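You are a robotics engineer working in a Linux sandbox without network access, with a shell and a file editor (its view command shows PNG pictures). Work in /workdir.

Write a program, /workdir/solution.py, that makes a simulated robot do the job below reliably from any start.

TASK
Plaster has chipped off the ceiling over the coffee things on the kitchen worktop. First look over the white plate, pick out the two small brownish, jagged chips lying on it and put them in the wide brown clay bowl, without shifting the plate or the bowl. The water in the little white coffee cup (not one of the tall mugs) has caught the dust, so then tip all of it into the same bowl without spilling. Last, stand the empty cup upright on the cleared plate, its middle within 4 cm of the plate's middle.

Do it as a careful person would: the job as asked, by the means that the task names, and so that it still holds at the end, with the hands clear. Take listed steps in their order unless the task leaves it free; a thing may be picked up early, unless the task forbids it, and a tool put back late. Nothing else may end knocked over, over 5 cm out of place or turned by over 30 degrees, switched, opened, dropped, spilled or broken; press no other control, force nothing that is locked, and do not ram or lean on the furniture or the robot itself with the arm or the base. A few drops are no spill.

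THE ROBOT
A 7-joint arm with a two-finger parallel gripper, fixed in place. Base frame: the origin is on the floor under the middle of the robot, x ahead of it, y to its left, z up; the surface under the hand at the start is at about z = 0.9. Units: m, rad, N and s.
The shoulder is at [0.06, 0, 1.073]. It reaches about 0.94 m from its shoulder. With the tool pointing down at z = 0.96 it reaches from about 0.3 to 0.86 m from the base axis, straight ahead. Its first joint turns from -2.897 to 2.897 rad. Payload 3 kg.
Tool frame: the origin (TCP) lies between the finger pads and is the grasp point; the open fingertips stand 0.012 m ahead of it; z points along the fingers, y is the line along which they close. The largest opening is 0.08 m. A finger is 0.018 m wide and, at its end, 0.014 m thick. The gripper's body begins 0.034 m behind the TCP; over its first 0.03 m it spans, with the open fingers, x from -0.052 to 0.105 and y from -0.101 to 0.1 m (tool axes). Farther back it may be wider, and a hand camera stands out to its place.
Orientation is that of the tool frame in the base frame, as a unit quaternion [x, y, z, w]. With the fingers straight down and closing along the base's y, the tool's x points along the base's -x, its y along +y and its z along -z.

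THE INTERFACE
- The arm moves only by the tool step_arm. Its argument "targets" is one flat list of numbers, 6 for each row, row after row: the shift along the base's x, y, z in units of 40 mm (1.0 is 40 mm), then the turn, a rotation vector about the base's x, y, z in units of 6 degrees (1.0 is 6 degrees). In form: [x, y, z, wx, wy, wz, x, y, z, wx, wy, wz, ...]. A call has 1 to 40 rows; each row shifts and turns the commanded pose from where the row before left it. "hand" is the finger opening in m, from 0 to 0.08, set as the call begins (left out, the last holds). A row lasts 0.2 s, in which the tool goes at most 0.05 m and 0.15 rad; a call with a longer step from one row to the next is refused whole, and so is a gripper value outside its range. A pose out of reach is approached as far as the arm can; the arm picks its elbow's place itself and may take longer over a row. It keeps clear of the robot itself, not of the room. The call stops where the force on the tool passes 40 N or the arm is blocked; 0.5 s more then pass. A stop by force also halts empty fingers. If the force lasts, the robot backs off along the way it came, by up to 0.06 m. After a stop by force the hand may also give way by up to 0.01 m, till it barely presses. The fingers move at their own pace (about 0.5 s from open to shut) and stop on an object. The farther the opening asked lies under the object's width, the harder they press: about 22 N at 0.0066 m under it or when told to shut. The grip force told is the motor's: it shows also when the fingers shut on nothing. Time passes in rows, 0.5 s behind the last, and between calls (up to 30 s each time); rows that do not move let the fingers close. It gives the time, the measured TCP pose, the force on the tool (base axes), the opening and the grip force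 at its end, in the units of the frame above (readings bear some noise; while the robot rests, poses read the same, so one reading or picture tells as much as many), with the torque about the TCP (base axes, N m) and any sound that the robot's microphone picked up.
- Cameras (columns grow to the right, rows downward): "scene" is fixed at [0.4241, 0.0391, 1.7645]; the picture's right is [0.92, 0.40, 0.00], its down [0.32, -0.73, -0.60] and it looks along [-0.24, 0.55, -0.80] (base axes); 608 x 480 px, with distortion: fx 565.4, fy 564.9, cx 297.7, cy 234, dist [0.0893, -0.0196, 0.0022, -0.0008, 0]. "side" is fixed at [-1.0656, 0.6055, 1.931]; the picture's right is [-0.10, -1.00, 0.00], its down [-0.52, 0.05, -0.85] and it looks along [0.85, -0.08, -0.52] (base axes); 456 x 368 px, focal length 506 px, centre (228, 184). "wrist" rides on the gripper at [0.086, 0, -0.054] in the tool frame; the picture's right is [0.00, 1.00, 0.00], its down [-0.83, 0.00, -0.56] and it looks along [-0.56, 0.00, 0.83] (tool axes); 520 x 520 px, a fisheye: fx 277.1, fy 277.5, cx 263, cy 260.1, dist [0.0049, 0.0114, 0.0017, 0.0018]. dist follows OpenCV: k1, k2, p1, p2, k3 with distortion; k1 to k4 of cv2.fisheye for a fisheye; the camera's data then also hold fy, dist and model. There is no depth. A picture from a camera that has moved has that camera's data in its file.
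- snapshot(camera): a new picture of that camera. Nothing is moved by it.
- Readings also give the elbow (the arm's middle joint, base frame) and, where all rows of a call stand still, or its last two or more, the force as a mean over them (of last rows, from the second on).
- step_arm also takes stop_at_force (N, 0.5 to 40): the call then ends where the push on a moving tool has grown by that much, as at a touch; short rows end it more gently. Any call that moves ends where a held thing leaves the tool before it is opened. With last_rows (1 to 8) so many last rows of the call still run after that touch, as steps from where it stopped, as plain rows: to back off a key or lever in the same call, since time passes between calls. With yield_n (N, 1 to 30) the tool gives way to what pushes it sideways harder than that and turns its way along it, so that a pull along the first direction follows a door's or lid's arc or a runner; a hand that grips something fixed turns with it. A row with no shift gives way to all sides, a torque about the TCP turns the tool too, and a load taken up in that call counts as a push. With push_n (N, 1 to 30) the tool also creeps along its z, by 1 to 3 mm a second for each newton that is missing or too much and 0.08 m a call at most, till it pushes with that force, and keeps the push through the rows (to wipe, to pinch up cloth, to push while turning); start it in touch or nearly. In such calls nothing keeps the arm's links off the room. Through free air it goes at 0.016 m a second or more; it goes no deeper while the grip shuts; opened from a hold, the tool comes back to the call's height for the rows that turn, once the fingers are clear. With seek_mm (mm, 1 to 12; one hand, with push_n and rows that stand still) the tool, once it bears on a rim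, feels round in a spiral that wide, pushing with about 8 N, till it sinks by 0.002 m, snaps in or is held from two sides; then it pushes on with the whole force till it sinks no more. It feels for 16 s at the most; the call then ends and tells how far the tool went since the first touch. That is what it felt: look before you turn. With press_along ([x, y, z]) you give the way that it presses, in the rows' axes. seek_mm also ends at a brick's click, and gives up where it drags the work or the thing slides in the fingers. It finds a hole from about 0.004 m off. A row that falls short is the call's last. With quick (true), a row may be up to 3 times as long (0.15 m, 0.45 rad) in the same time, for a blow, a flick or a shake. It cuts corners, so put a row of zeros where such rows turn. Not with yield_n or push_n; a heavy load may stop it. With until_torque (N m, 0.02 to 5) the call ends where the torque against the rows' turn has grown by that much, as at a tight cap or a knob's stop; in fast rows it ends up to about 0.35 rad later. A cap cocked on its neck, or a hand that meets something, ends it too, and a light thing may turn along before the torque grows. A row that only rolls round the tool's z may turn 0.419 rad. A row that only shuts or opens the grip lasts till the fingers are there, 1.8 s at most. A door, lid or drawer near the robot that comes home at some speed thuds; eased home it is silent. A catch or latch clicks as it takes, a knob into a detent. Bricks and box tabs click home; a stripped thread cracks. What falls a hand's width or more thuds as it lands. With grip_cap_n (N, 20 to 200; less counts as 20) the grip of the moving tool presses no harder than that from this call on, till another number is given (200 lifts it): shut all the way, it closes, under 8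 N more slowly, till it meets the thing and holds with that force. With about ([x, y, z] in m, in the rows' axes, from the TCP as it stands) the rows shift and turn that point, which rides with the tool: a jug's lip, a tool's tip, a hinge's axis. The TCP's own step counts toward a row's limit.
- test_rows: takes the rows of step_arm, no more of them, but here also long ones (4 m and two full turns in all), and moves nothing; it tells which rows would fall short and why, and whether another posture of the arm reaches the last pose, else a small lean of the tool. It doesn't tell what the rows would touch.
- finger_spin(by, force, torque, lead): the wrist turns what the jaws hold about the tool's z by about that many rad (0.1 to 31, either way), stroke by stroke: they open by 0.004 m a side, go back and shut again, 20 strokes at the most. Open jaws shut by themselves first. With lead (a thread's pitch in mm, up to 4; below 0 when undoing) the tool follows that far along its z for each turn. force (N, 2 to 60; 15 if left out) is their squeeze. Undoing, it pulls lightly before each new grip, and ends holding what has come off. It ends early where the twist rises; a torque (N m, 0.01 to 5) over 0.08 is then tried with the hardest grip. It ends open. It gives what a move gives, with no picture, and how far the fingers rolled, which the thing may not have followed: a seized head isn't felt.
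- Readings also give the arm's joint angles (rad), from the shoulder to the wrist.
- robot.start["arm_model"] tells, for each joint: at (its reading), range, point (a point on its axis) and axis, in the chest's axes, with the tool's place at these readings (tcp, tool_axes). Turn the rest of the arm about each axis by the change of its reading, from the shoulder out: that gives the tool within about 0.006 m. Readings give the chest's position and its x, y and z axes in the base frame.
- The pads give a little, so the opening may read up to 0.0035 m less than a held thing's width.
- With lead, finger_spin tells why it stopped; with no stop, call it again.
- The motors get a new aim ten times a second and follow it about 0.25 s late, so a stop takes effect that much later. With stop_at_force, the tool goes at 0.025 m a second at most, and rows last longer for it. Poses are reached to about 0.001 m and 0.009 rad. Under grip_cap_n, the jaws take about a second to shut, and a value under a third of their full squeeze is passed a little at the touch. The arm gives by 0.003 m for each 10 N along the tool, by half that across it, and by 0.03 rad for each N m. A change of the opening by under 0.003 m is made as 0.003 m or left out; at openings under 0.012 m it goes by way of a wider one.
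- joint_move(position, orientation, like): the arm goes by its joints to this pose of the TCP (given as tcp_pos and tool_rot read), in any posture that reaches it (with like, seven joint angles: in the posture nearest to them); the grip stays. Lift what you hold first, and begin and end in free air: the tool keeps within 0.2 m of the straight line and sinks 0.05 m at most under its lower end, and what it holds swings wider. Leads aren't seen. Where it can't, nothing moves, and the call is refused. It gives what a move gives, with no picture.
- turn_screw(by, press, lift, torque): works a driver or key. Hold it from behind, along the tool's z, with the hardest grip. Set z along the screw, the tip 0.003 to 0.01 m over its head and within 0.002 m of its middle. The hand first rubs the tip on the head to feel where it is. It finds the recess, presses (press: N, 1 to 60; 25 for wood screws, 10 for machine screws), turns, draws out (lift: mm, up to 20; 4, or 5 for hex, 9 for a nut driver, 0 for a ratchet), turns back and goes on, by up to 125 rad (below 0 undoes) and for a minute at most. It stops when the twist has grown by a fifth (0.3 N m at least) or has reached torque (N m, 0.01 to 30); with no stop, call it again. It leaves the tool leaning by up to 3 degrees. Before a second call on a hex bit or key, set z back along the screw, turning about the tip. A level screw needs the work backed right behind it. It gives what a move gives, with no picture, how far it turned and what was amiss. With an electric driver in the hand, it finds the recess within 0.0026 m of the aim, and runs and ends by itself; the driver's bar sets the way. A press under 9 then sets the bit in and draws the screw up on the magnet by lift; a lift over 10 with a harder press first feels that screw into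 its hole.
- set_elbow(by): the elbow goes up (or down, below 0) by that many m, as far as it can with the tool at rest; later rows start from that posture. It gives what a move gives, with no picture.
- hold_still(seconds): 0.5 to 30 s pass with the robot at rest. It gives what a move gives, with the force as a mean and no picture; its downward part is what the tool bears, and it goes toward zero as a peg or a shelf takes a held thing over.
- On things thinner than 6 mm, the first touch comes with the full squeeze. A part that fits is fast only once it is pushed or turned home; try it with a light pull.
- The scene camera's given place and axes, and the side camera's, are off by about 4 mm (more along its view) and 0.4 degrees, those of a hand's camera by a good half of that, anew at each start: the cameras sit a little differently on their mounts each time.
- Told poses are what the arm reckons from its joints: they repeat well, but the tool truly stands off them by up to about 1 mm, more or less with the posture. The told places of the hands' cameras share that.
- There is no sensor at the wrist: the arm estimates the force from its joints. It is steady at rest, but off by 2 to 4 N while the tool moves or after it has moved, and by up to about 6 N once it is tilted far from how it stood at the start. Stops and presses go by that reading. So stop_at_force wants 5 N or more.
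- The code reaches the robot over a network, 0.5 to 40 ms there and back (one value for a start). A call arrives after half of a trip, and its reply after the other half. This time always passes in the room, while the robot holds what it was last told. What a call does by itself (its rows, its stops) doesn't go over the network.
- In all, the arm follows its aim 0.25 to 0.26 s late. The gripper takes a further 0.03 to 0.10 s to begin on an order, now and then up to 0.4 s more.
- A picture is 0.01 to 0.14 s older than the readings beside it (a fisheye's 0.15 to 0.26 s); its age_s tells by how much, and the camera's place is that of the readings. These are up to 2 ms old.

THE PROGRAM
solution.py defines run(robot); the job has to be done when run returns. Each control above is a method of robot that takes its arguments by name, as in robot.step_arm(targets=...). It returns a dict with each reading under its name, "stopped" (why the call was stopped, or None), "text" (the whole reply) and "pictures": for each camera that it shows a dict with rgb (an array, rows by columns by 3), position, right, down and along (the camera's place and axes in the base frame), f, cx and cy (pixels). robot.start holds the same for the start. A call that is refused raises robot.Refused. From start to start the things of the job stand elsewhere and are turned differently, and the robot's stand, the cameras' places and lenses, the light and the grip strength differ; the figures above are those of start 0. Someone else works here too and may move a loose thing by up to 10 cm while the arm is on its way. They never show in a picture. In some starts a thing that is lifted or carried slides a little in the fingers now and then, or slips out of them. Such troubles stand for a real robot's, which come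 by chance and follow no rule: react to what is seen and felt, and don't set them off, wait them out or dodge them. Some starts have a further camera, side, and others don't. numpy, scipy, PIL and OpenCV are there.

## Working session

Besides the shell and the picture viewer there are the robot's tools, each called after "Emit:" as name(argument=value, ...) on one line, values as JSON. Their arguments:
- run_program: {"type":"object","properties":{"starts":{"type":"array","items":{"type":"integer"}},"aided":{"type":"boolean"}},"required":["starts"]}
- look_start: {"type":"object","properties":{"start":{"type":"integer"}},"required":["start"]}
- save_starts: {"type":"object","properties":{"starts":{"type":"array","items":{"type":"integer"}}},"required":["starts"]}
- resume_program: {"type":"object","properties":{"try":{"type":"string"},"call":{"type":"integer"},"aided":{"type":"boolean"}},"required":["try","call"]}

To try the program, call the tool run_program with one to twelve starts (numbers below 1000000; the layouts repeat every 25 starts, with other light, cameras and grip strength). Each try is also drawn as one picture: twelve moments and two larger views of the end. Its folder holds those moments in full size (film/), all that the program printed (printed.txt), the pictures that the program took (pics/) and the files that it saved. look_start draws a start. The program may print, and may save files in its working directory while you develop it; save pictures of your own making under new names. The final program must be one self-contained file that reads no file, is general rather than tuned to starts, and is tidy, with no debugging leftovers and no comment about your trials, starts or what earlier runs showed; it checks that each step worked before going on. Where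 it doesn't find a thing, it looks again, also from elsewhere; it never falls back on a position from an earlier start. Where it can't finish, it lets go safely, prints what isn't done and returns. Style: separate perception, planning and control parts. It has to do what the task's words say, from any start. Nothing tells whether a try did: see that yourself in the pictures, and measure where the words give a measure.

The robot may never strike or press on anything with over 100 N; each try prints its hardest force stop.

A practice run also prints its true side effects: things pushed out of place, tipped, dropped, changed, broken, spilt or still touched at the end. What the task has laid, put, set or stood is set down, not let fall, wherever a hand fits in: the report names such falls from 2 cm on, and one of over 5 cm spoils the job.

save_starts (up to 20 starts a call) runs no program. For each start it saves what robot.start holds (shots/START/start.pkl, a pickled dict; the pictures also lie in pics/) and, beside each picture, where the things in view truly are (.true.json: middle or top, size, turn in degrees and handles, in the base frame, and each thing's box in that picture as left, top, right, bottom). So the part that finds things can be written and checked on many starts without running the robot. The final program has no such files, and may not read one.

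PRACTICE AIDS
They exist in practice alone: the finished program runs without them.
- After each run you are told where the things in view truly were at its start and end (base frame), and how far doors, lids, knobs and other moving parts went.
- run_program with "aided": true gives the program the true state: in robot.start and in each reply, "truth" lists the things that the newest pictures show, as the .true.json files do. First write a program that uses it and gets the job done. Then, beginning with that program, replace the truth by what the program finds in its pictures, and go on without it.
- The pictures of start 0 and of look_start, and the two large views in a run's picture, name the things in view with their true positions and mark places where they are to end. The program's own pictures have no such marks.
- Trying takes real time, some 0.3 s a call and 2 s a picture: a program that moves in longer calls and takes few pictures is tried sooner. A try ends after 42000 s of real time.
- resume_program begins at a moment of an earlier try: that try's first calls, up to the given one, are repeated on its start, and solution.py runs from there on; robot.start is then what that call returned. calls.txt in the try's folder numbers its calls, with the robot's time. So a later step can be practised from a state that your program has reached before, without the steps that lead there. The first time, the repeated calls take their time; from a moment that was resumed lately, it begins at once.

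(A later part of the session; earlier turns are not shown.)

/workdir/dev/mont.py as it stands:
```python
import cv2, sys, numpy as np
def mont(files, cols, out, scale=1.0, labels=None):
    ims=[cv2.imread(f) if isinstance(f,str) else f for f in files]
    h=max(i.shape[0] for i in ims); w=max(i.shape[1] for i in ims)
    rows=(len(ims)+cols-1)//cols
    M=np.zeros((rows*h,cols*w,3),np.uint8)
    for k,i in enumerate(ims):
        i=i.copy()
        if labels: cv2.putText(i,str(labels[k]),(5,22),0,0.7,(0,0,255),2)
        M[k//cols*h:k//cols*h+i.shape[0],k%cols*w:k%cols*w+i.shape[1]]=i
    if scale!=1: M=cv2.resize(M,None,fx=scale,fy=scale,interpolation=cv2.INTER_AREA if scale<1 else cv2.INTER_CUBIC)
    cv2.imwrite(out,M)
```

View /workdir/v/m1.png

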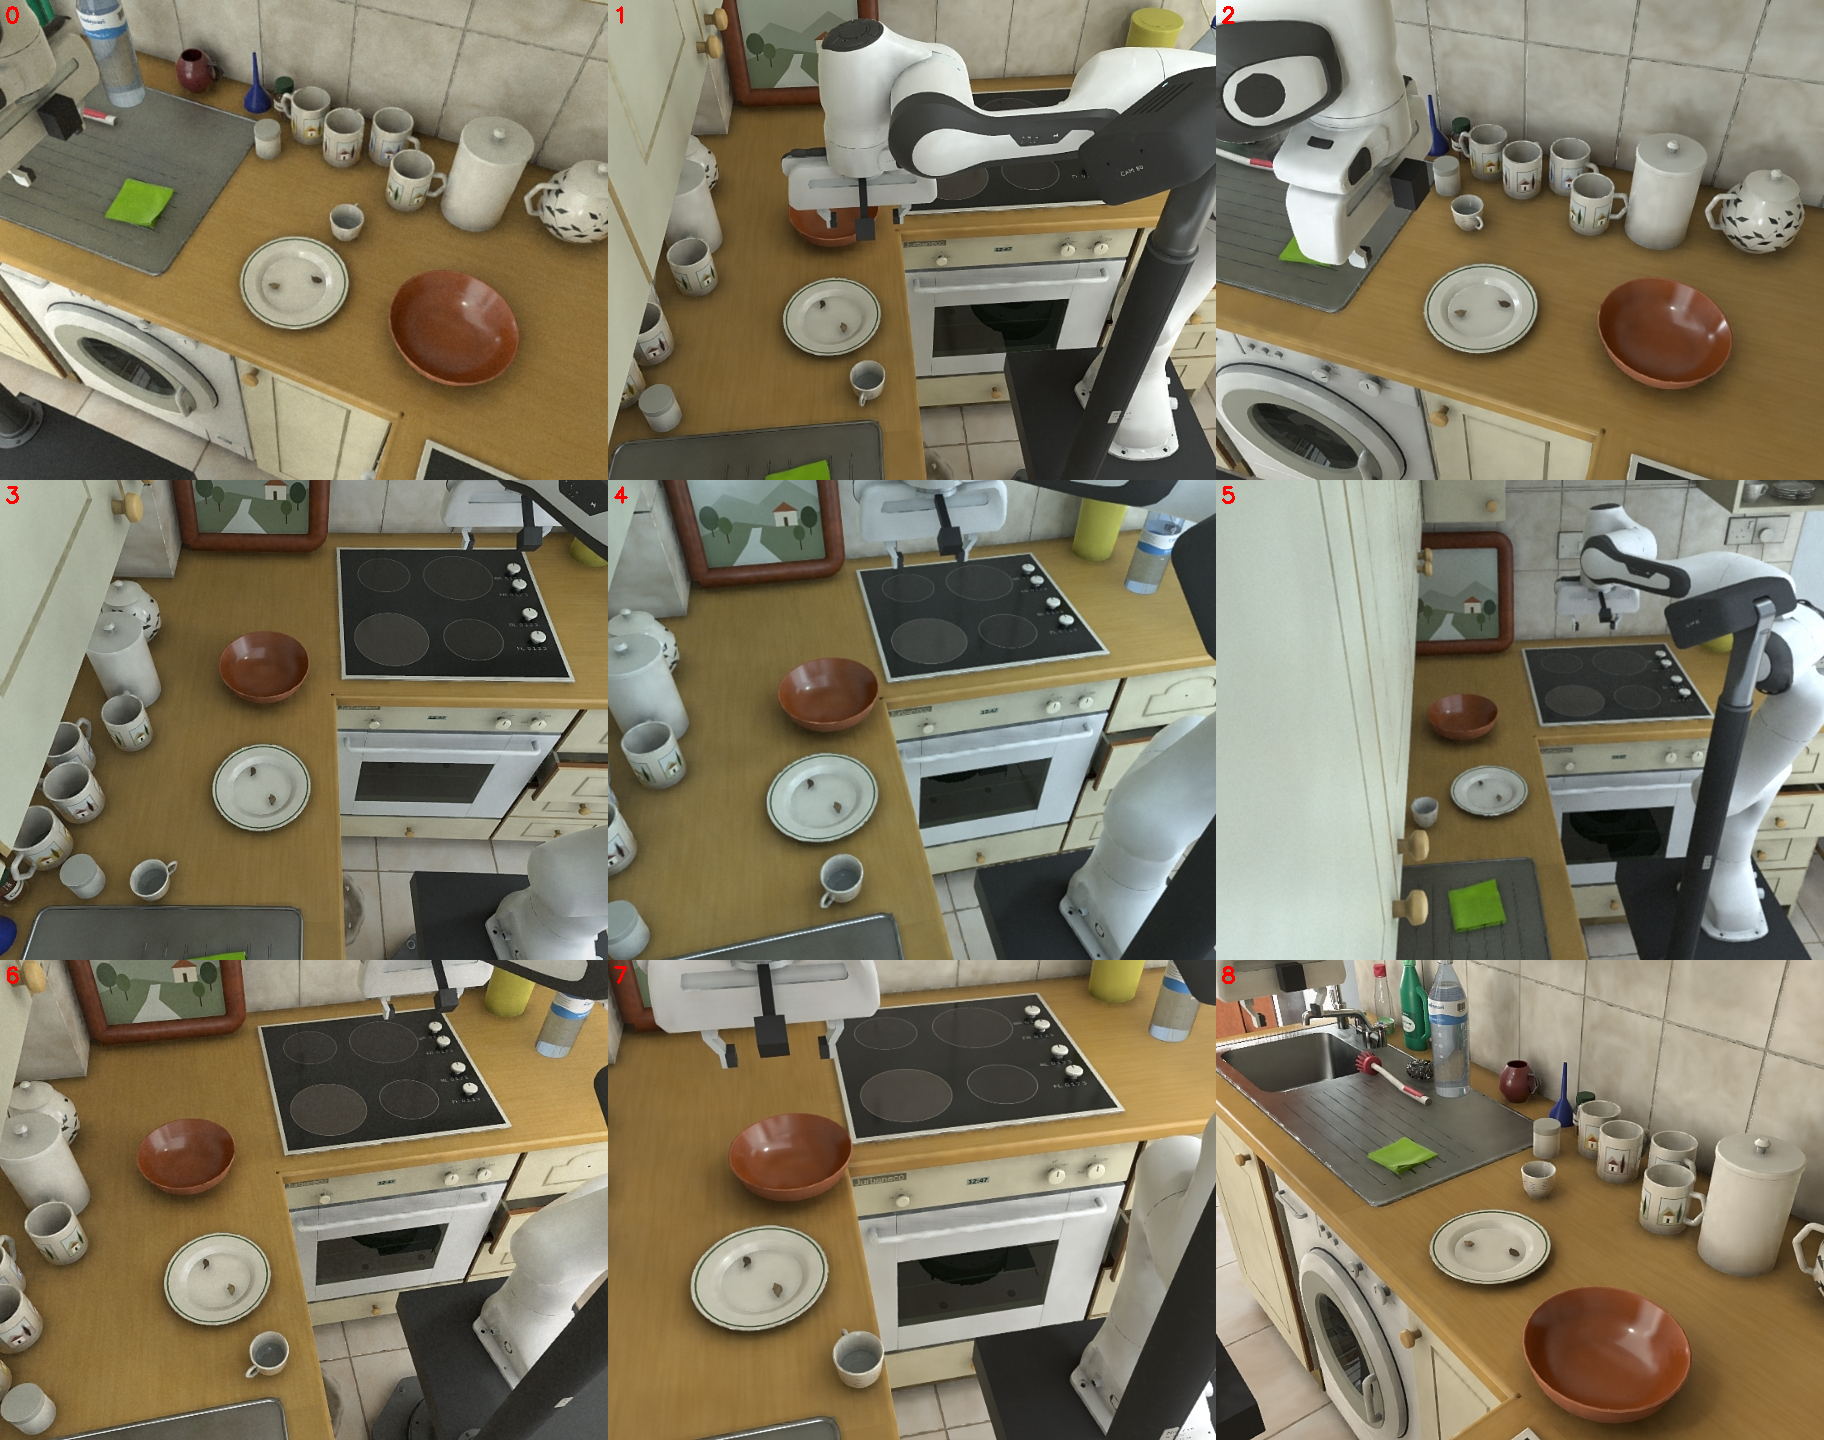

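View /workdir/v/m3.png

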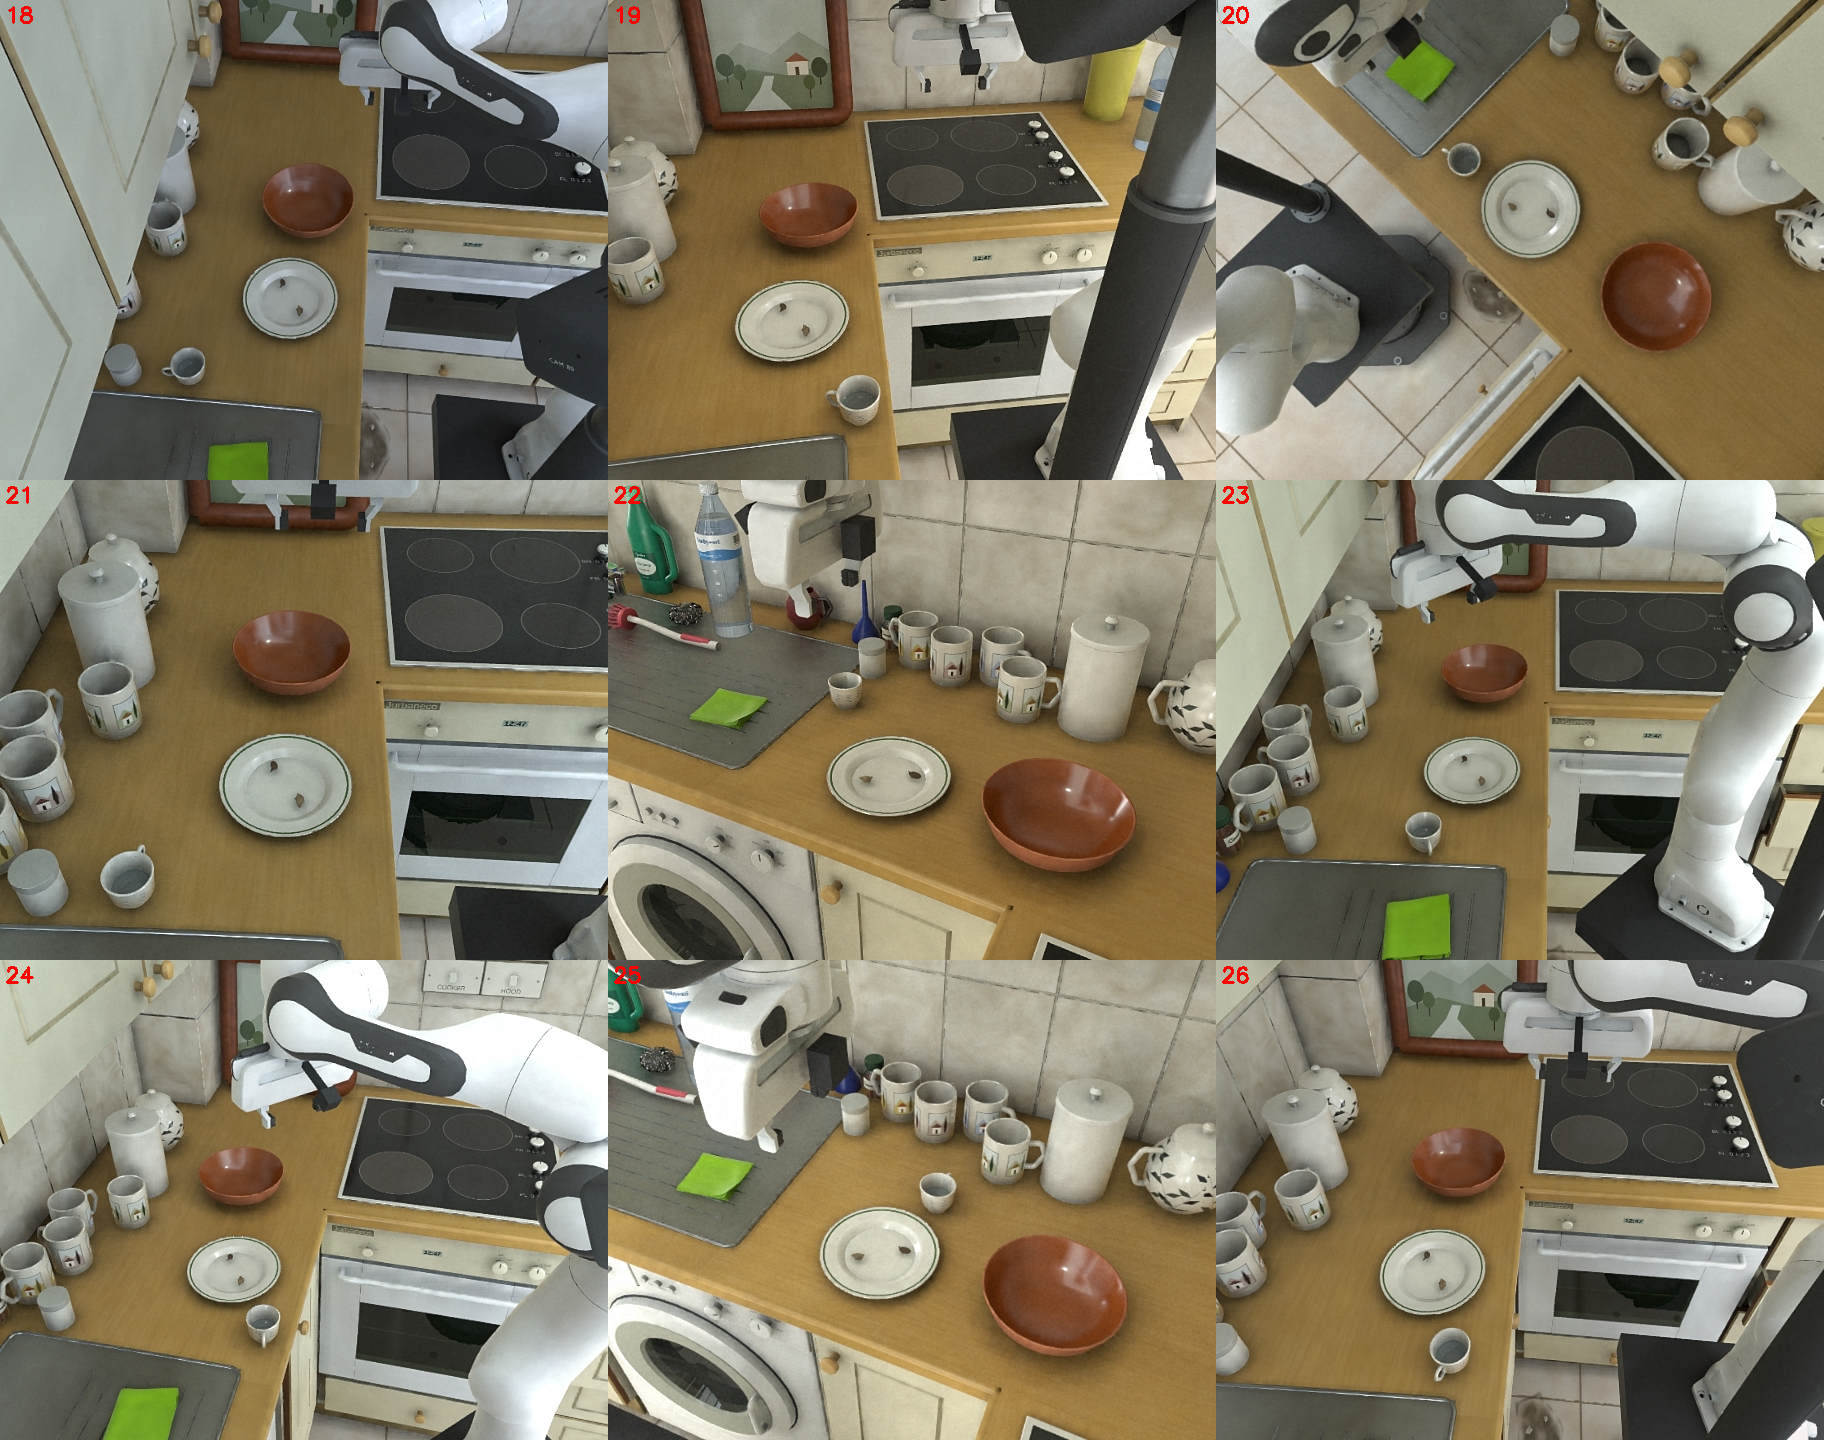

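View /workdir/v/m4.png

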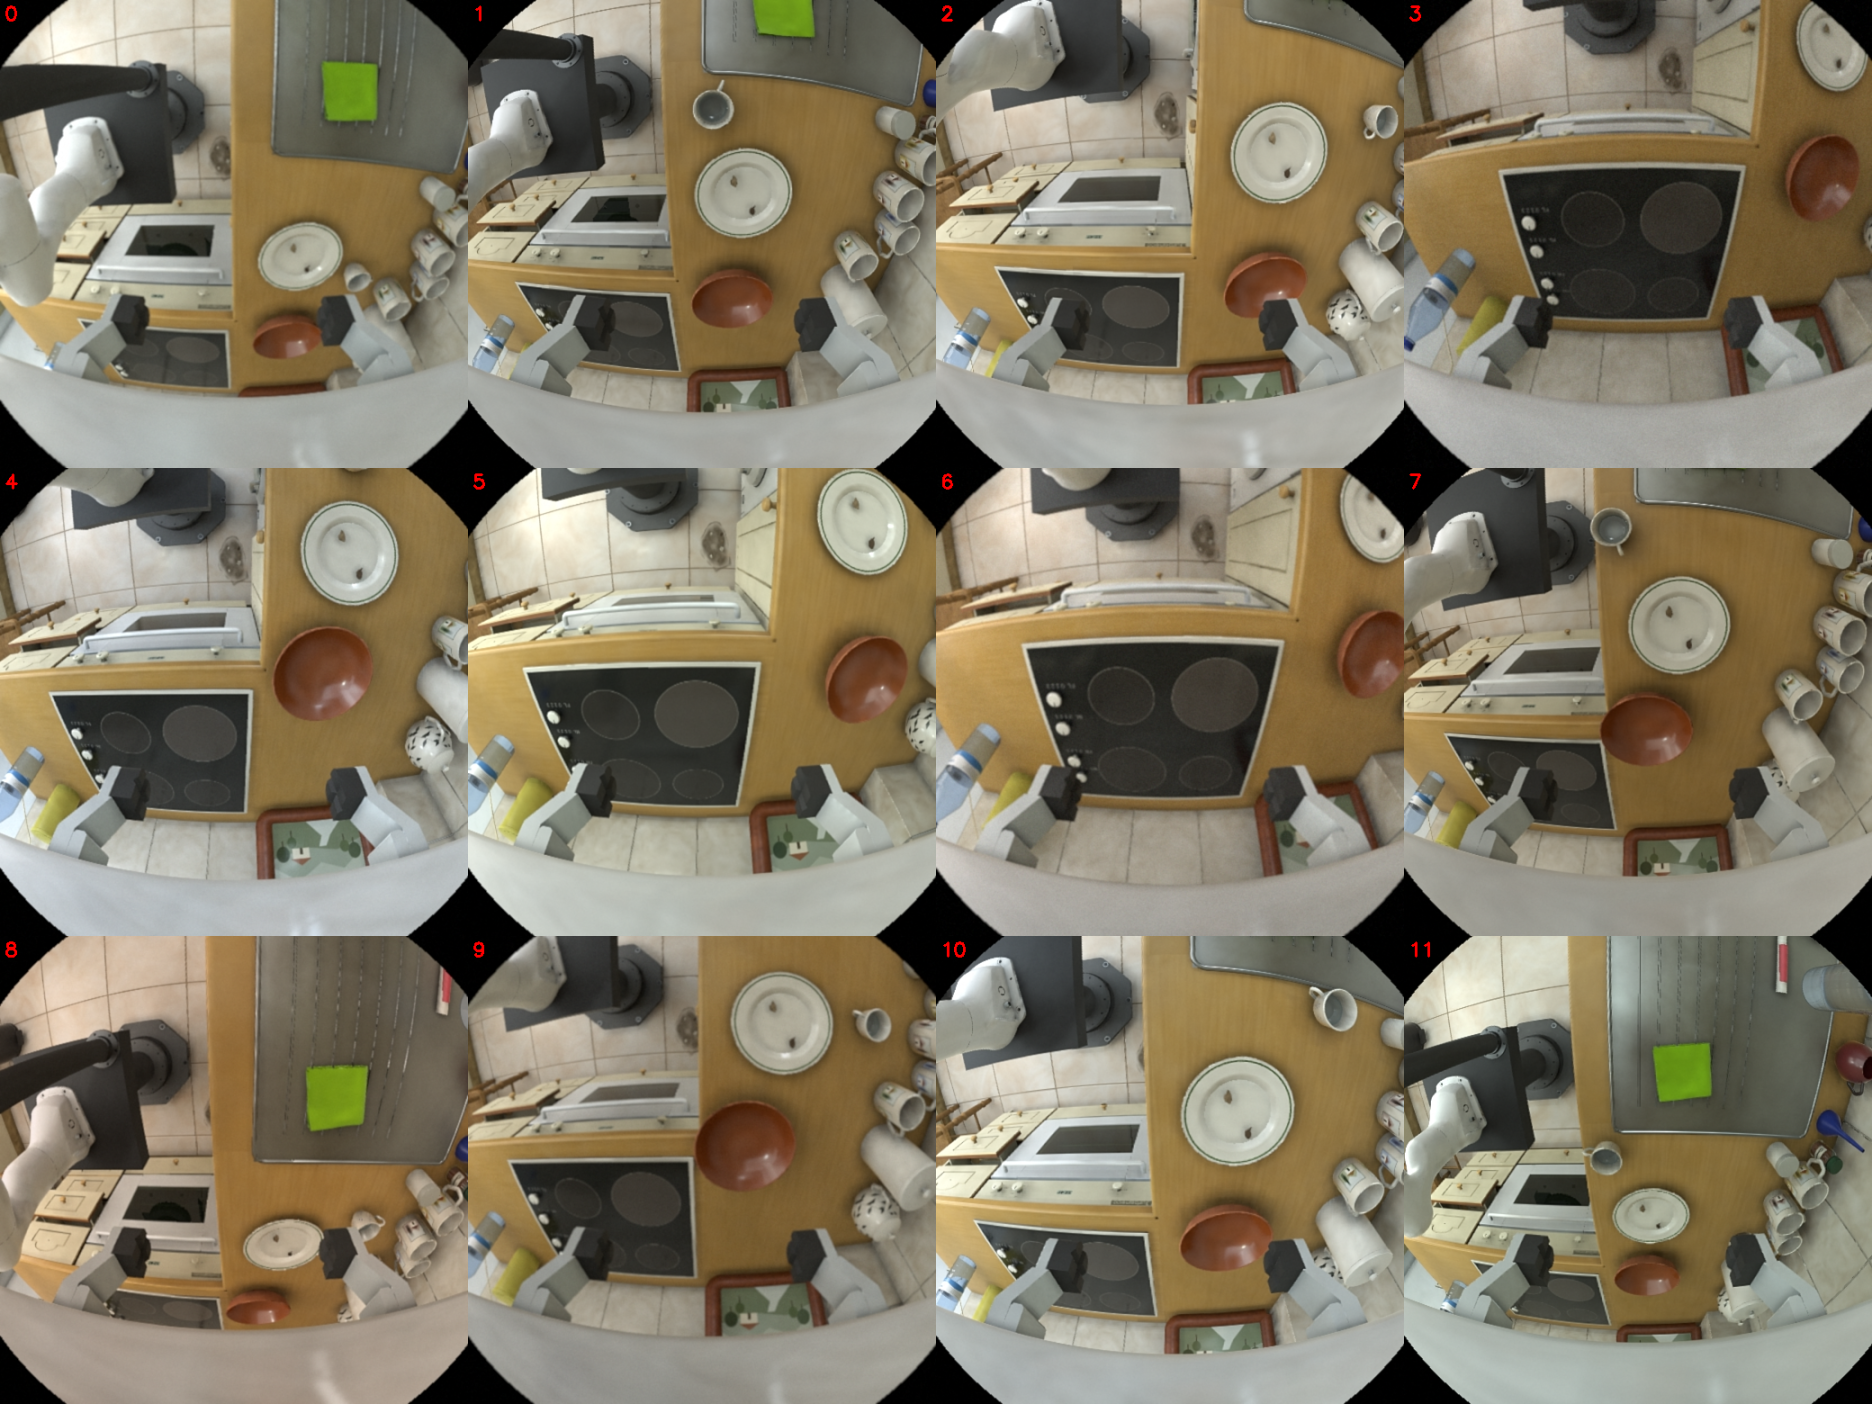

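```bash
cd /workdir; cat > dev/cam.py <<'E'
import numpy as np, cv2, pickle, json
def axes(p): return np.array([p['right'],p['down'],p['along']],float)
def project(p,P):
    P=np.asarray(P,float); c=(P-np.asarray(p['position']))@axes(p).T
    x,y,z=c[...,0],c[...,1],c[...,2]; d=p.get('dist'); fy=p.get('fy',p['f'])
    if p.get('model')=='fisheye':
        r=np.hypot(x,y)+1e-12; t=np.arctan2(r,z); t2=t*t
        s=t*(1+t2*(d[0]+t2*(d[1]+t2*(d[2]+t2*d[3]))))/r; u,v=x*s,y*s
    else:
        u,v=x/z,y/z
        if d is not None:
            r2=u*u+v*v; k=1+r2*(d[0]+r2*(d[1]+r2*d[4]))
            u,v=u*k+2*d[2]*u*v+d[3]*(r2+2*u*u), v*k+d[2]*(r2+2*v*v)+2*d[3]*u*v
    return np.stack([p['f']*u+p['cx'],fy*v+p['cy']],-1)
def ray(p,uv):
    K=np.array([[p['f'],0,p['cx']],[0,p.get('fy',p['f']),p['cy']],[0,0,1]]); uv=np.asarray(uv,float).reshape(-1,1,2)
    if p.get('model')=='fisheye': n=cv2.fisheye.undistortPoints(uv,K,np.array(p['dist'],float))
    else: n=cv2.undistortPoints(uv,K,np.array(p.get('dist',[0,0,0,0,0]),float))
    d=np.c_[n.reshape(-1,2),np.ones(len(n))]@axes(p); return d/np.linalg.norm(d,axis=1,keepdims=True)
def start(i):
    s=pickle.load(open(f'/workdir/shots/{i}/start.pkl','rb'))
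    t=json.load(open(f'/workdir/shots/{i}/pics/000_scene.true.json'))['things']
    return s,t
def kitchen(t):
    pl=[a for a in t if a['name']=='side plate'][0]; a=np.radians(pl['yaw'])
    R=np.array([[np.cos(a),-np.sin(a),0],[np.sin(a),np.cos(a),0],[0,0,1]]); o=np.array([*pl['centre'][:2],0])
    return R,o
def ortho(p,z,x0,x1,y0,y1,res,R=np.eye(3),o=np.zeros(3)):
    X,Y=np.meshgrid(np.arange(x0,x1,res),np.arange(y1,y0,-res))
    uv=project(p,np.stack([X,Y,np.full_like(X,z)],-1)@R.T+o).astype(np.float32)
    return cv2.remap(p['rgb'],uv[...,0],uv[...,1],cv2.INTER_CUBIC)
E
python3 - <<'E'
import sys; sys.path.insert(0,'dev')
from cam import *
from mont import mont
def kr(i,uv,c='scene'):
    s,t=start(i); R,o=kitchen(t); p=s['pictures'][c]
    return (p['position']-o)@R, ray(p,uv)@R
def tri(obs):
    A=np.zeros((3,3));b=np.zeros(3)
    for o,d in obs:
        M=np.eye(3)-np.outer(d[0],d[0]);A+=M;b+=M@o
    return np.linalg.solve(A,b)
print('knob',tri([kr(18,[200,44]),kr(3,[128,27]),kr(20,[525,130])]), tri([kr(18,[200,44]),kr(3,[128,27])]))
for i,pts in [(18,[[185,95],[63,478]]),(3,[[115,65],[0,400]]),(20,[[380,0],[607,195]])]:
    o,d=kr(i,pts)
    for z in (1.35,1.4,1.45,1.5): print(i,z,np.round(o+d*((z-o[2])/d[:,2])[:,None],3)[:,:2].tolist())
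for i in range(25):
    s,t=start(i); R,o=kitchen(t)
    g=lambda n:[a for a in t if a['name']==n][0]
    print(i,'robot',np.round(-o@R,3)[:2],'cup',np.round((g('coffee cup')['centre']-o)@R,3)[:2],g('coffee cup')['yaw']-g('side plate')['yaw'],'bowl',np.round((g('clay bowl')['centre']-o)@R,3)[:2],'tcp',np.round((s['tcp_pos']-o)@R,2),np.round(s['joint angles'],1))
ims=[]
for i in (0,22,20,21):
    s,t=start(i); R,o=kitchen(t)
    ims.append(ortho(s['pictures']['scene'],0.994,-0.4,0.5,-0.25,0.5,0.00125,R,o)[...,::-1])
mont(ims,2,'v/a.png')
E
```

```text
knob [0.13736549 0.15320766 1.41138996] [0.12287365 0.1495577  1.42175261]
18 1.35 [[0.092, 0.174], [-0.499, 0.17]]
18 1.4 [[0.035, 0.155], [-0.513, 0.151]]
18 1.45 [[-0.023, 0.136], [-0.527, 0.132]]
18 1.5 [[-0.081, 0.116], [-0.541, 0.113]]
3 1.35 [[0.14, 0.193], [-0.337, 0.182]]
3 1.4 [[0.07, 0.163], [-0.355, 0.153]]
3 1.45 [[-0.0, 0.134], [-0.372, 0.125]]
3 1.5 [[-0.07, 0.104], [-0.39, 0.097]]
20 1.35 [[-0.079, 0.178], [0.257, 0.187]]
20 1.4 [[-0.066, 0.153], [0.243, 0.162]]
20 1.45 [[-0.053, 0.129], [0.228, 0.137]]
20 1.5 [[-0.04, 0.105], [0.214, 0.112]]
0 robot [-0.21 -0.53] cup [0.044 0.151] 84.0 bowl [0.271 0.002] tcp [-0.26 -0.14  1.26] [ 1.4 -0.5  0.3  2.1  0.1  1.6  1.7]
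1 robot [-0.16 -0.58] cup [-0.174 -0.061] 162.0 bowl [ 0.263 -0.007] tcp [-0.12 -0.08  1.29] [ 0.9 -0.2  0.7  1.7  0.1  1.6  1.5]
2 robot [-0.26 -0.53] cup [-0.094  0.189] -33.0 bowl [0.293 0.02 ] tcp [-0.02 -0.19  1.27] [ 1.  -0.5  0.1  2.1  0.   1.6  1. ]
3 robot [-0.26 -0.53] cup [-0.187  0.164] -49.0 bowl [0.281 0.009] tcp [ 0.22 -0.38  1.31] [ 0.3 -0.3  0.1  1.8  0.   1.7  0.3]
4 robot [-0.26 -0.48] cup [-0.183 -0.007] 135.0 bowl [ 0.226 -0.037] tcp [ 0.1  -0.2   1.29] [ 0.6 -0.4  0.1  1.9  0.   1.6  0.7]
5 robot [-0.26 -0.53] cup [-0.079  0.16 ] 34.0 bowl [0.294 0.054] tcp [ 0.17 -0.27  1.27] [ 0.5 -0.3  0.   1.9  0.   1.6  0.6]
6 robot [-0.16 -0.58] cup [-0.173 -0.064] 125.0 bowl [0.278 0.038] tcp [ 0.22 -0.38  1.28] [ 0.4 -0.5  0.1  2.1  0.1  1.6  0.5]
7 robot [-0.21 -0.53] cup [-0.168 -0.114] 18.0 bowl [ 0.219 -0.061] tcp [-0.05 -0.07  1.3 ] [ 1.3 -0.2  0.   1.8  0.   1.6  1.3]
8 robot [-0.26 -0.58] cup [-0.083  0.18 ] 108.0 bowl [ 0.285 -0.044] tcp [-0.37 -0.11  1.21] [ 1.1 -0.3  0.7  1.9  0.2  1.4  1.8]
9 robot [-0.21 -0.58] cup [-0.032  0.164] -109.0 bowl [ 0.237 -0.061] tcp [ 0.09 -0.14  1.31] [ 1.1 -0.1  0.   1.6  0.   1.7  1.1]
10 robot [-0.26 -0.53] cup [-0.193  0.119] -120.0 bowl [0.266 0.005] tcp [-0.06 -0.1   1.23] [ 1.2 -0.3  0.   2.   0.   1.5  1.2]
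11 robot [-0.26 -0.58] cup [-0.19  -0.102] -107.0 bowl [ 0.228 -0.006] tcp [-0.35 -0.03  1.3 ] [ 2.   0.1 -0.1  1.4  0.   1.7  1.8]
12 robot [-0.21 -0.53] cup [-0.185  0.015] -49.0 bowl [0.248 0.089] tcp [ 0.28 -0.36  1.27] [ 0.3 -0.3  0.   1.9  0.   1.6  0.4]
13 robot [-0.21 -0.48] cup [-0.179  0.105] -155.0 bowl [0.275 0.023] tcp [ 0.05 -0.11  1.32] [ 1.  -0.4  0.1  1.8  0.   1.7  1.1]
14 robot [-0.21 -0.53] cup [-0.17  -0.076] -8.0 bowl [ 0.26  -0.058] tcp [-0.08 -0.08  1.33] [ 1.3 -0.3  0.1  1.7  0.   1.7  1.4]
15 robot [-0.16 -0.53] cup [-0.185 -0.047] 196.0 bowl [0.264 0.042] tcp [ 0.08 -0.19  1.28] [ 0.  -0.6  0.1  2.1  0.1  1.6  0.1]
16 robot [-0.21 -0.58] cup [-0.162 -0.007] 17.0 bowl [0.244 0.077] tcp [ 0.14 -0.15  1.23] [ 1.  -0.1  0.   1.8  0.   1.5  1. ]
17 robot [-0.16 -0.53] cup [-0.177  0.069] 151.0 bowl [0.244 0.031] tcp [ 0.25 -0.35  1.26] [ 0.3 -0.5  0.1  2.1  0.   1.6  0.4]
18 robot [-0.26 -0.53] cup [-0.181  0.175] 105.0 bowl [ 0.23  -0.015] tcp [ 0.16 -0.17  1.3 ] [ 0.8 -0.1  0.   1.6  0.   1.7  0.8]
19 robot [-0.26 -0.48] cup [-0.192 -0.094] 74.0 bowl [ 0.267 -0.026] tcp [ 0.15 -0.29  1.26] [ 0.4 -0.5  0.1  2.1  0.   1.6  0.5]
20 robot [-0.21 -0.48] cup [-0.161 -0.026] -164.0 bowl [0.277 0.037] tcp [-0.27 -0.    1.24] [ 0.7 -0.4  0.9  1.8  0.3  1.5  1.6]
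21 robot [-0.21 -0.48] cup [-0.17   0.177] -7.0 bowl [0.26  0.006] tcp [ 0.1  -0.04  1.27] [ 1.  -0.2  0.   1.7  0.   1.6  1.1]
22 robot [-0.26 -0.58] cup [-0.176  0.167] 122.0 bowl [ 0.255 -0.004] tcp [-0.02 -0.1   1.25] [ 1.2 -0.1  0.   1.8  0.   1.5  1.2]
23 robot [-0.161 -0.48 ] cup [-0.19   0.062] 203.0 bowl [ 0.289 -0.001] tcp [0.02 0.02 1.27] [ 0.4 -0.2  0.1  1.8  0.   1.6  0.5]
24 robot [-0.26 -0.58] cup [-0.154 -0.102] 196.0 bowl [0.271 0.062] tcp [-0.04 -0.14  1.32] [ 0.3 -0.3  0.1  1.7  0.   1.7  0.3]
```

View /workdir/v/a.png

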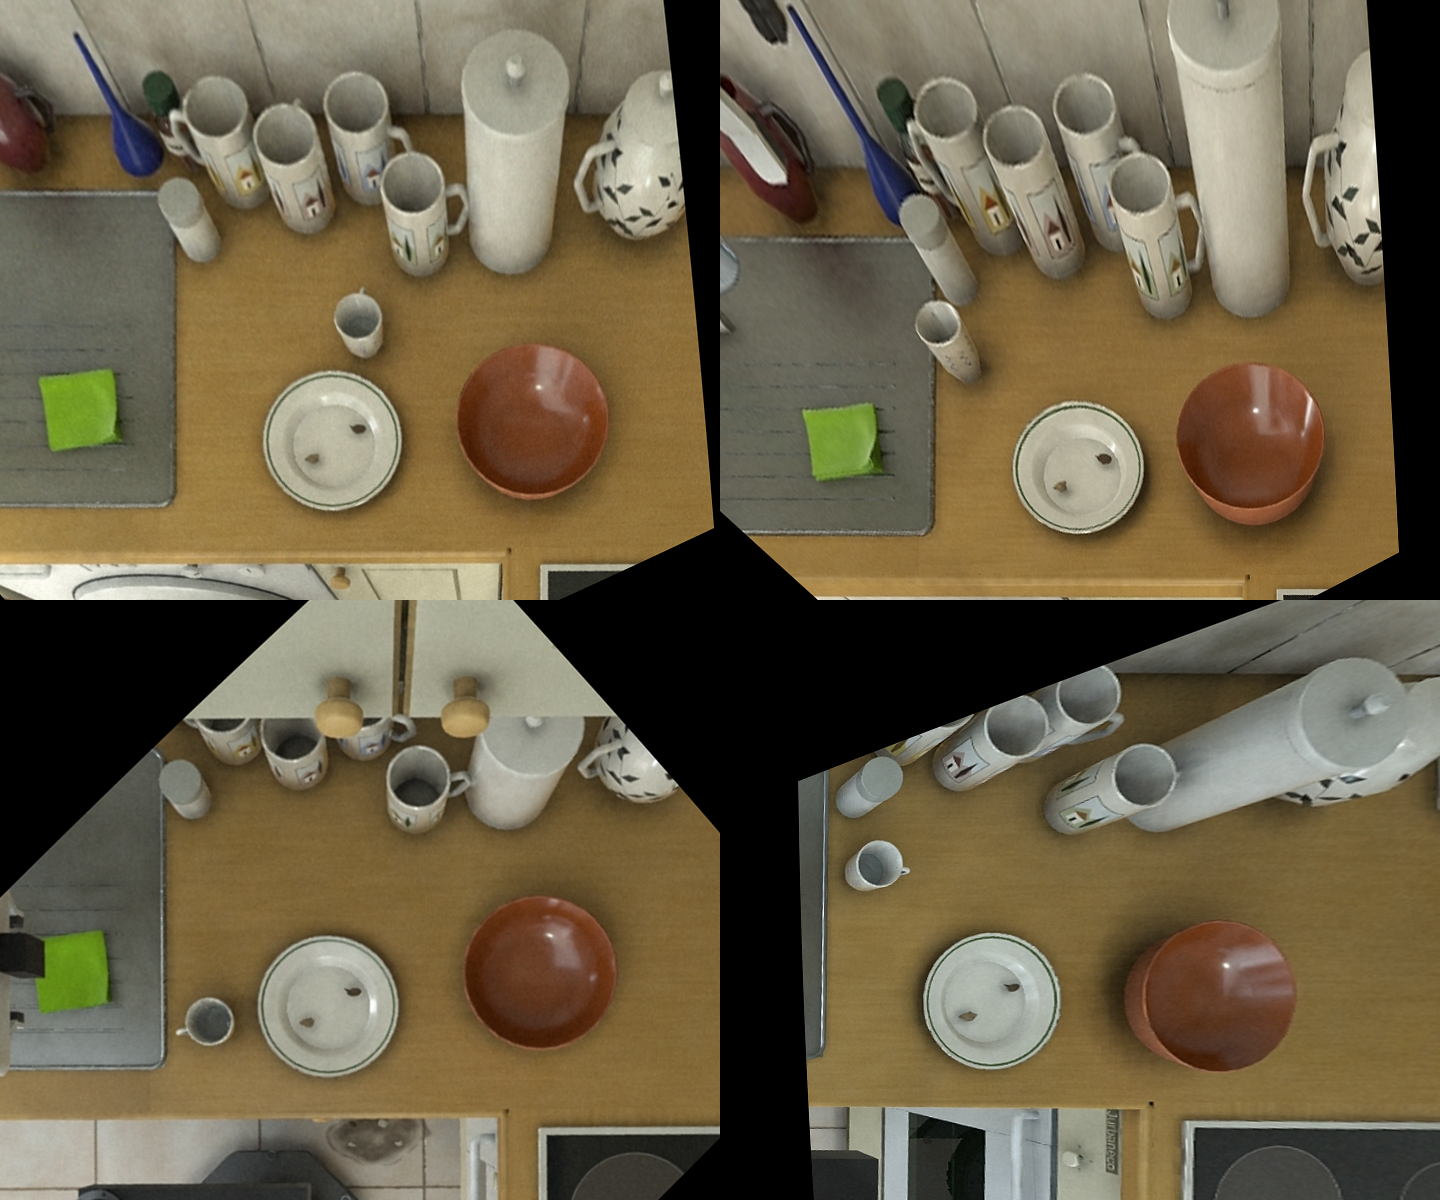

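```bash
cd /workdir; cat > dev/base.py <<'E'
import numpy as np, time
from scipy.spatial.transform import Rotation as Rot
def down(yaw, lean=0.0):
    c,s=np.cos(yaw),np.sin(yaw)
    R=Rot.from_matrix(np.array([[c,s,0],[s,-c,0],[0,0,-1]]))
    return R*Rot.from_rotvec([0,-lean,0])
class Arm:
    def __init__(s,robot): s.r=robot; s.s=robot.start; s.truth={}; s.note(robot.start)
    def note(s,o):
        s.s=o
        for t in o.get('truth',[]) or []:
            s.truth.setdefault(t['name'],[])
        if o.get('truth'):
            for n in set(t['name'] for t in o['truth']): s.truth[n]=[t for t in o['truth'] if t['name']==n]
        return o
    @property
    def p(s): return np.array(s.s['tcp_pos'])
    @property
    def R(s): return Rot.from_quat(s.s['tool_rot'])
    @property
    def yaw(s):
        y=s.R.apply([0,1,0]); return np.arctan2(y[0],-y[1])
    def rows(s,p=None,R=None,v=0.04,w=0.12,rv=None):
        d=np.zeros(3) if p is None else np.array(p)-s.p
        if rv is None: rv=np.zeros(3) if R is None else (R*s.R.inv()).as_rotvec()
        n=int(max(1,np.ceil(np.linalg.norm(d)/v),np.ceil(np.linalg.norm(rv)/w)))
        return np.tile(np.r_[d/n/0.04,np.array(rv)/n/np.radians(6)],(n,1))
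    def go(s,p=None,R=None,v=0.04,w=0.12,rv=None,tag='',**k):
        rows=s.rows(p,R,v,w,rv)
        for i in range(0,len(rows),40):
            t=time.time()
            o=s.note(s.r.step_arm(targets=rows[i:i+40].ravel().tolist(),**k))
            print(tag,'t',o['time'],'p',o['tcp_pos'],'err',None if p is None else np.round(s.p-p,4),'rerr',None if R is None else round((R*s.R.inv()).magnitude(),4),'F',o['contact_force'],'w',o['gripper_width'],o['gripper_force'],'q',o['joint angles'],'stop',o['stopped'],list(o.get('pictures',{})),round(time.time()-t,1))
            if o['stopped']: break
        return o
    def hand(s,w,n=4,**k):
        o=s.note(s.r.step_arm(targets=[0]*6*n,hand=w,**k)); print('hand',o['gripper_width'],o['gripper_force'],o['contact_force'],o['tcp_pos']); return o
    def turn_to(s,p,yaw,lean=0,**k):
        az=lambda p:np.arctan2(p[1],p[0]-0.06)
        d=(yaw-s.yaw+np.pi)%(2*np.pi)-np.pi
        j=s.s['joint angles'][6]+az(p)-az(s.p)
        d=min((d,d-2*np.pi,d+2*np.pi),key=lambda d:abs(j-d+0.785))
        s.go(p,rv=np.array([0,0,d]),**k)
        return s.go(p,down(yaw,lean),**k)
    def snap(s,c):
        o=s.r.snapshot(camera=c); 
        if o.get('truth'):
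            for n in set(t['name'] for t in o['truth']): s.truth[n]=[t for t in o['truth'] if t['name']==n]
        return o
E
cat > dev/e1.py <<'E'
def run(robot):
    a=Arm(robot); T=a.truth
    pl=np.array(T['side plate'][0]['centre']); bo=np.array(T['clay bowl'][0]['centre'])
    chips=list(T['plaster flake'])
    o=a.turn_to([pl[0]+0.03,pl[1],1.10],np.pi); print(o['text']); print(o.keys())
    o=a.snap('wrist'); print(o['text'],o.keys())
    print(robot.test_rows(targets=[0,10,0,0,0,0,0,0,-1,0,0,0])['text'])
    for c in chips:
        p=np.array(c['centre']); yaw=np.radians(c['yaw'])+np.pi
        a.turn_to([p[0],p[1],0.97],yaw,hand=0.04); a.snap('wrist')
        a.go([p[0],p[1],0.93],down(yaw)); a.snap('wrist')
        o=a.go([p[0],p[1],0.905],down(yaw),v=0.002,stop_at_force=5); print(o['text'])
        a.go(a.p+[0,0,0.002])
        a.hand(0.0,grip_cap_n=20,n=6); a.snap('wrist')
        a.go([p[0],p[1],1.02]); a.snap('wrist')
        a.go([bo[0],bo[1],1.02],down(yaw)); a.snap('wrist')
        a.go([bo[0],bo[1],0.94],down(yaw))
        o=a.go([bo[0],bo[1],0.933],down(yaw),v=0.002,stop_at_force=5); a.snap('scene')
        a.hand(0.04); a.snap('wrist')
        a.go([bo[0],bo[1],1.02]); a.snap('wrist')
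        print(a.truth)
E
cat dev/base.py dev/e1.py > solution.py
```

```text
(no output)
```

Emit:
run_program(starts=[0], aided=true)

```text
start 0: the program ran to its end; ended at 38 s after 44 calls; force stops 0; side effects: none; picture: runs/003_start0/film.png
truly, at the start (base frame, m): plaster flake middle [0.179, 0.511, 0.91], turned 0.0 degrees; clay bowl middle [0.481, 0.532, 0.931], turned 97.0 degrees; plaster flake middle [0.24, 0.55, 0.91], turned 1.0 degrees; coffee cup middle [0.254, 0.681, 0.926], turned 84.0 degrees; side plate middle [0.21, 0.53, 0.908], turned 0.0 degrees; cleaning cloth middle [-0.14, 0.579, 0.905], its own corners [[-0.184, 0.525, 0.903], [-0.179, 0.523, 0.905], [-0.177, 0.524, 0.906], [-0.182, 0.527, 0.909]], 27% lying open
truly, at the end (base frame, m): clay bowl middle [0.481, 0.532, 0.931], turned 97.0 degrees; coffee cup middle [0.254, 0.681, 0.926], turned 84.0 degrees; side plate middle [0.21, 0.53, 0.908], turned 0.0 degrees; storage crock middle [0.455, 0.83, 0.985], turned 0.0 degrees; crock lid middle [0.455, 0.83, 1.086], turned 0.0 degrees; mug middle [0.346, 0.808, 0.947], turned 10.0 degrees; oven timer dial middle [0.456, 0.28, 0.785], turned to -0.0 degrees (shut 0.0, open 270.0); jug lid middle [0.63, 0.86, 1.043], turned 0.0 degrees; patterned jug middle [0.615, 0.855, 0.962], turned -160.0 degrees; mug middle [0.275, 0.899, 0.947], turned -20.0 degrees
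truly, parts that move: programme dial turns from 0 (shut) to 300 (open) degrees: 0 at the start, 0 to 0 on the way, 0 at the end; spin speed dial turns from 0 (shut) to 120 (open) degrees: 60 at the start, 60 to 60 on the way, 60 at the end; oven timer dial turns from 0 (shut) to 270 (open) degrees: -0 at the start, -0 to -0 on the way, -0 at the end; half load button slides from 0 (shut) to 4 (open) mm: -0 at the start, -0 to -0 on the way, -0 at the end; washer start button slides from 0 (shut) to 4 (open) mm: -0 at the start, -0 to -0 on the way, -0 at the end
], [-0.085, 0.538, 0.903]], 'top_z': 0.921, 'own_corners': [[-0.184, 0.525, 0.903], [-0.179, 0.523, 0.905], [-0.177, 0.524, 0.906], [-0.182, 0.527, 0.909]], 'lies_open': 0.27}], 'mug': [{'name': 'mug', 'centre': [0.346, 0.808, 0.947], 'size': [0.113, 0.078, 0.094], 'yaw': 10.0, 'tilt': 0, 'foot_top_z': [0.9, 0.994]}, {'name': 'mug', 'centre': [0.275, 0.899, 0.947], 'size': [0.113, 0.078, 0.094], 'yaw': -20.0, 'tilt': 0, 'foot_top_z': [0.9, 0.994]}], 'crock lid': [{'name': 'crock lid', 'centre': [0.455, 0.83, 1.086], 'size': [0.12, 0.12, 0.033], 'yaw': 0.0, 'tilt': 0, 'foot_top_z': [1.07, 1.103]}], 'storage crock': [{'name': 'storage crock', 'centre': [0.455, 0.83, 0.985], 'size': [0.116, 0.116, 0.17], 'yaw': 0.0, 'tilt': 0, 'foot_top_z': [0.9, 1.07]}], 'cream pot': [{'name': 'cream pot', 'centre': [0.025, 0.815, 0.933], 'size': [0.054, 0.054, 0.066], 'yaw': 0.0, 'tilt': 0, 'foot_top_z': [0.9, 0.966]}], 'programme dial': [{'name': 'programme dial', 'centre': [0.04, 0.412, 0.763], 'handles': [[0.04, 0.408, 0.763]], 'moves': 'turns', 'axis': [0.0, 1.0, 0.0], 'pivot': [0.04, 0.426, 0.763], 'now': 0.0, 'shut_open': [0.0, 300.0]}], 'spin speed dial': [{'name': 'spin speed dial', 'centre': [-0.06, 0.412, 0.755], 'handles':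 [[-0.06, 0.408, 0.755]], 'moves': 'turns', 'axis': [0.0, 1.0, 0.0], 'pivot': [-0.06, 0.426, 0.755], 'now': 60.0, 'shut_open': [0.0, 120.0]}], 'oven timer dial': [{'name': 'oven timer dial', 'centre': [0.456, 0.28, 0.785], 'handles': [[0.453, 0.28, 0.785]], 'moves': 'turns', 'axis': [1.0, 0.0, 0.0], 'pivot': [0.467, 0.28, 0.785], 'now': -0.0, 'shut_open': [0.0, 270.0]}], 'half load button': [{'name': 'half load button', 'centre': [-0.158, 0.421, 0.757], 'handles': [[-0.158, 0.417, 0.757]], 'moves': 'slides', 'axis': [0.0, 1.0, 0.0], 'now': -0.0, 'shut_open': [0.0, 0.004]}], 'washer start button': [{'name': 'washer start button', 'centre': [-0.188, 0.421, 0.757], 'handles': [[-0.188, 0.417, 0.757]], 'moves': 'slides', 'axis': [0.0, 1.0, 0.0], 'now': -0.0, 'shut_open': [0.0, 0.004]}], 'jug lid': [{'name': 'jug lid', 'centre': [0.63, 0.86, 1.043], 'size': [0.088, 0.088, 0.037], 'yaw': 0.0, 'tilt': 0, 'foot_top_z': [1.025, 1.062]}], 'patterned jug': [{'name': 'patterned jug', 'centre': [0.615, 0.855, 0.962], 'size': [0.168, 0.129, 0.125], 'yaw': -160.0, 'tilt': 0, 'foot_top_z': [0.9, 1.025]}], 'cinnamon jar': [{'name': 'cinnamon jar', 'centre': [0.01, 0.935, 0.944], 'size': [0.046, 0.046, 0.088], 'yaw': 0.0, 'tilt': 0, 'foot_top_z': [0.9, 0.988]}]}
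```

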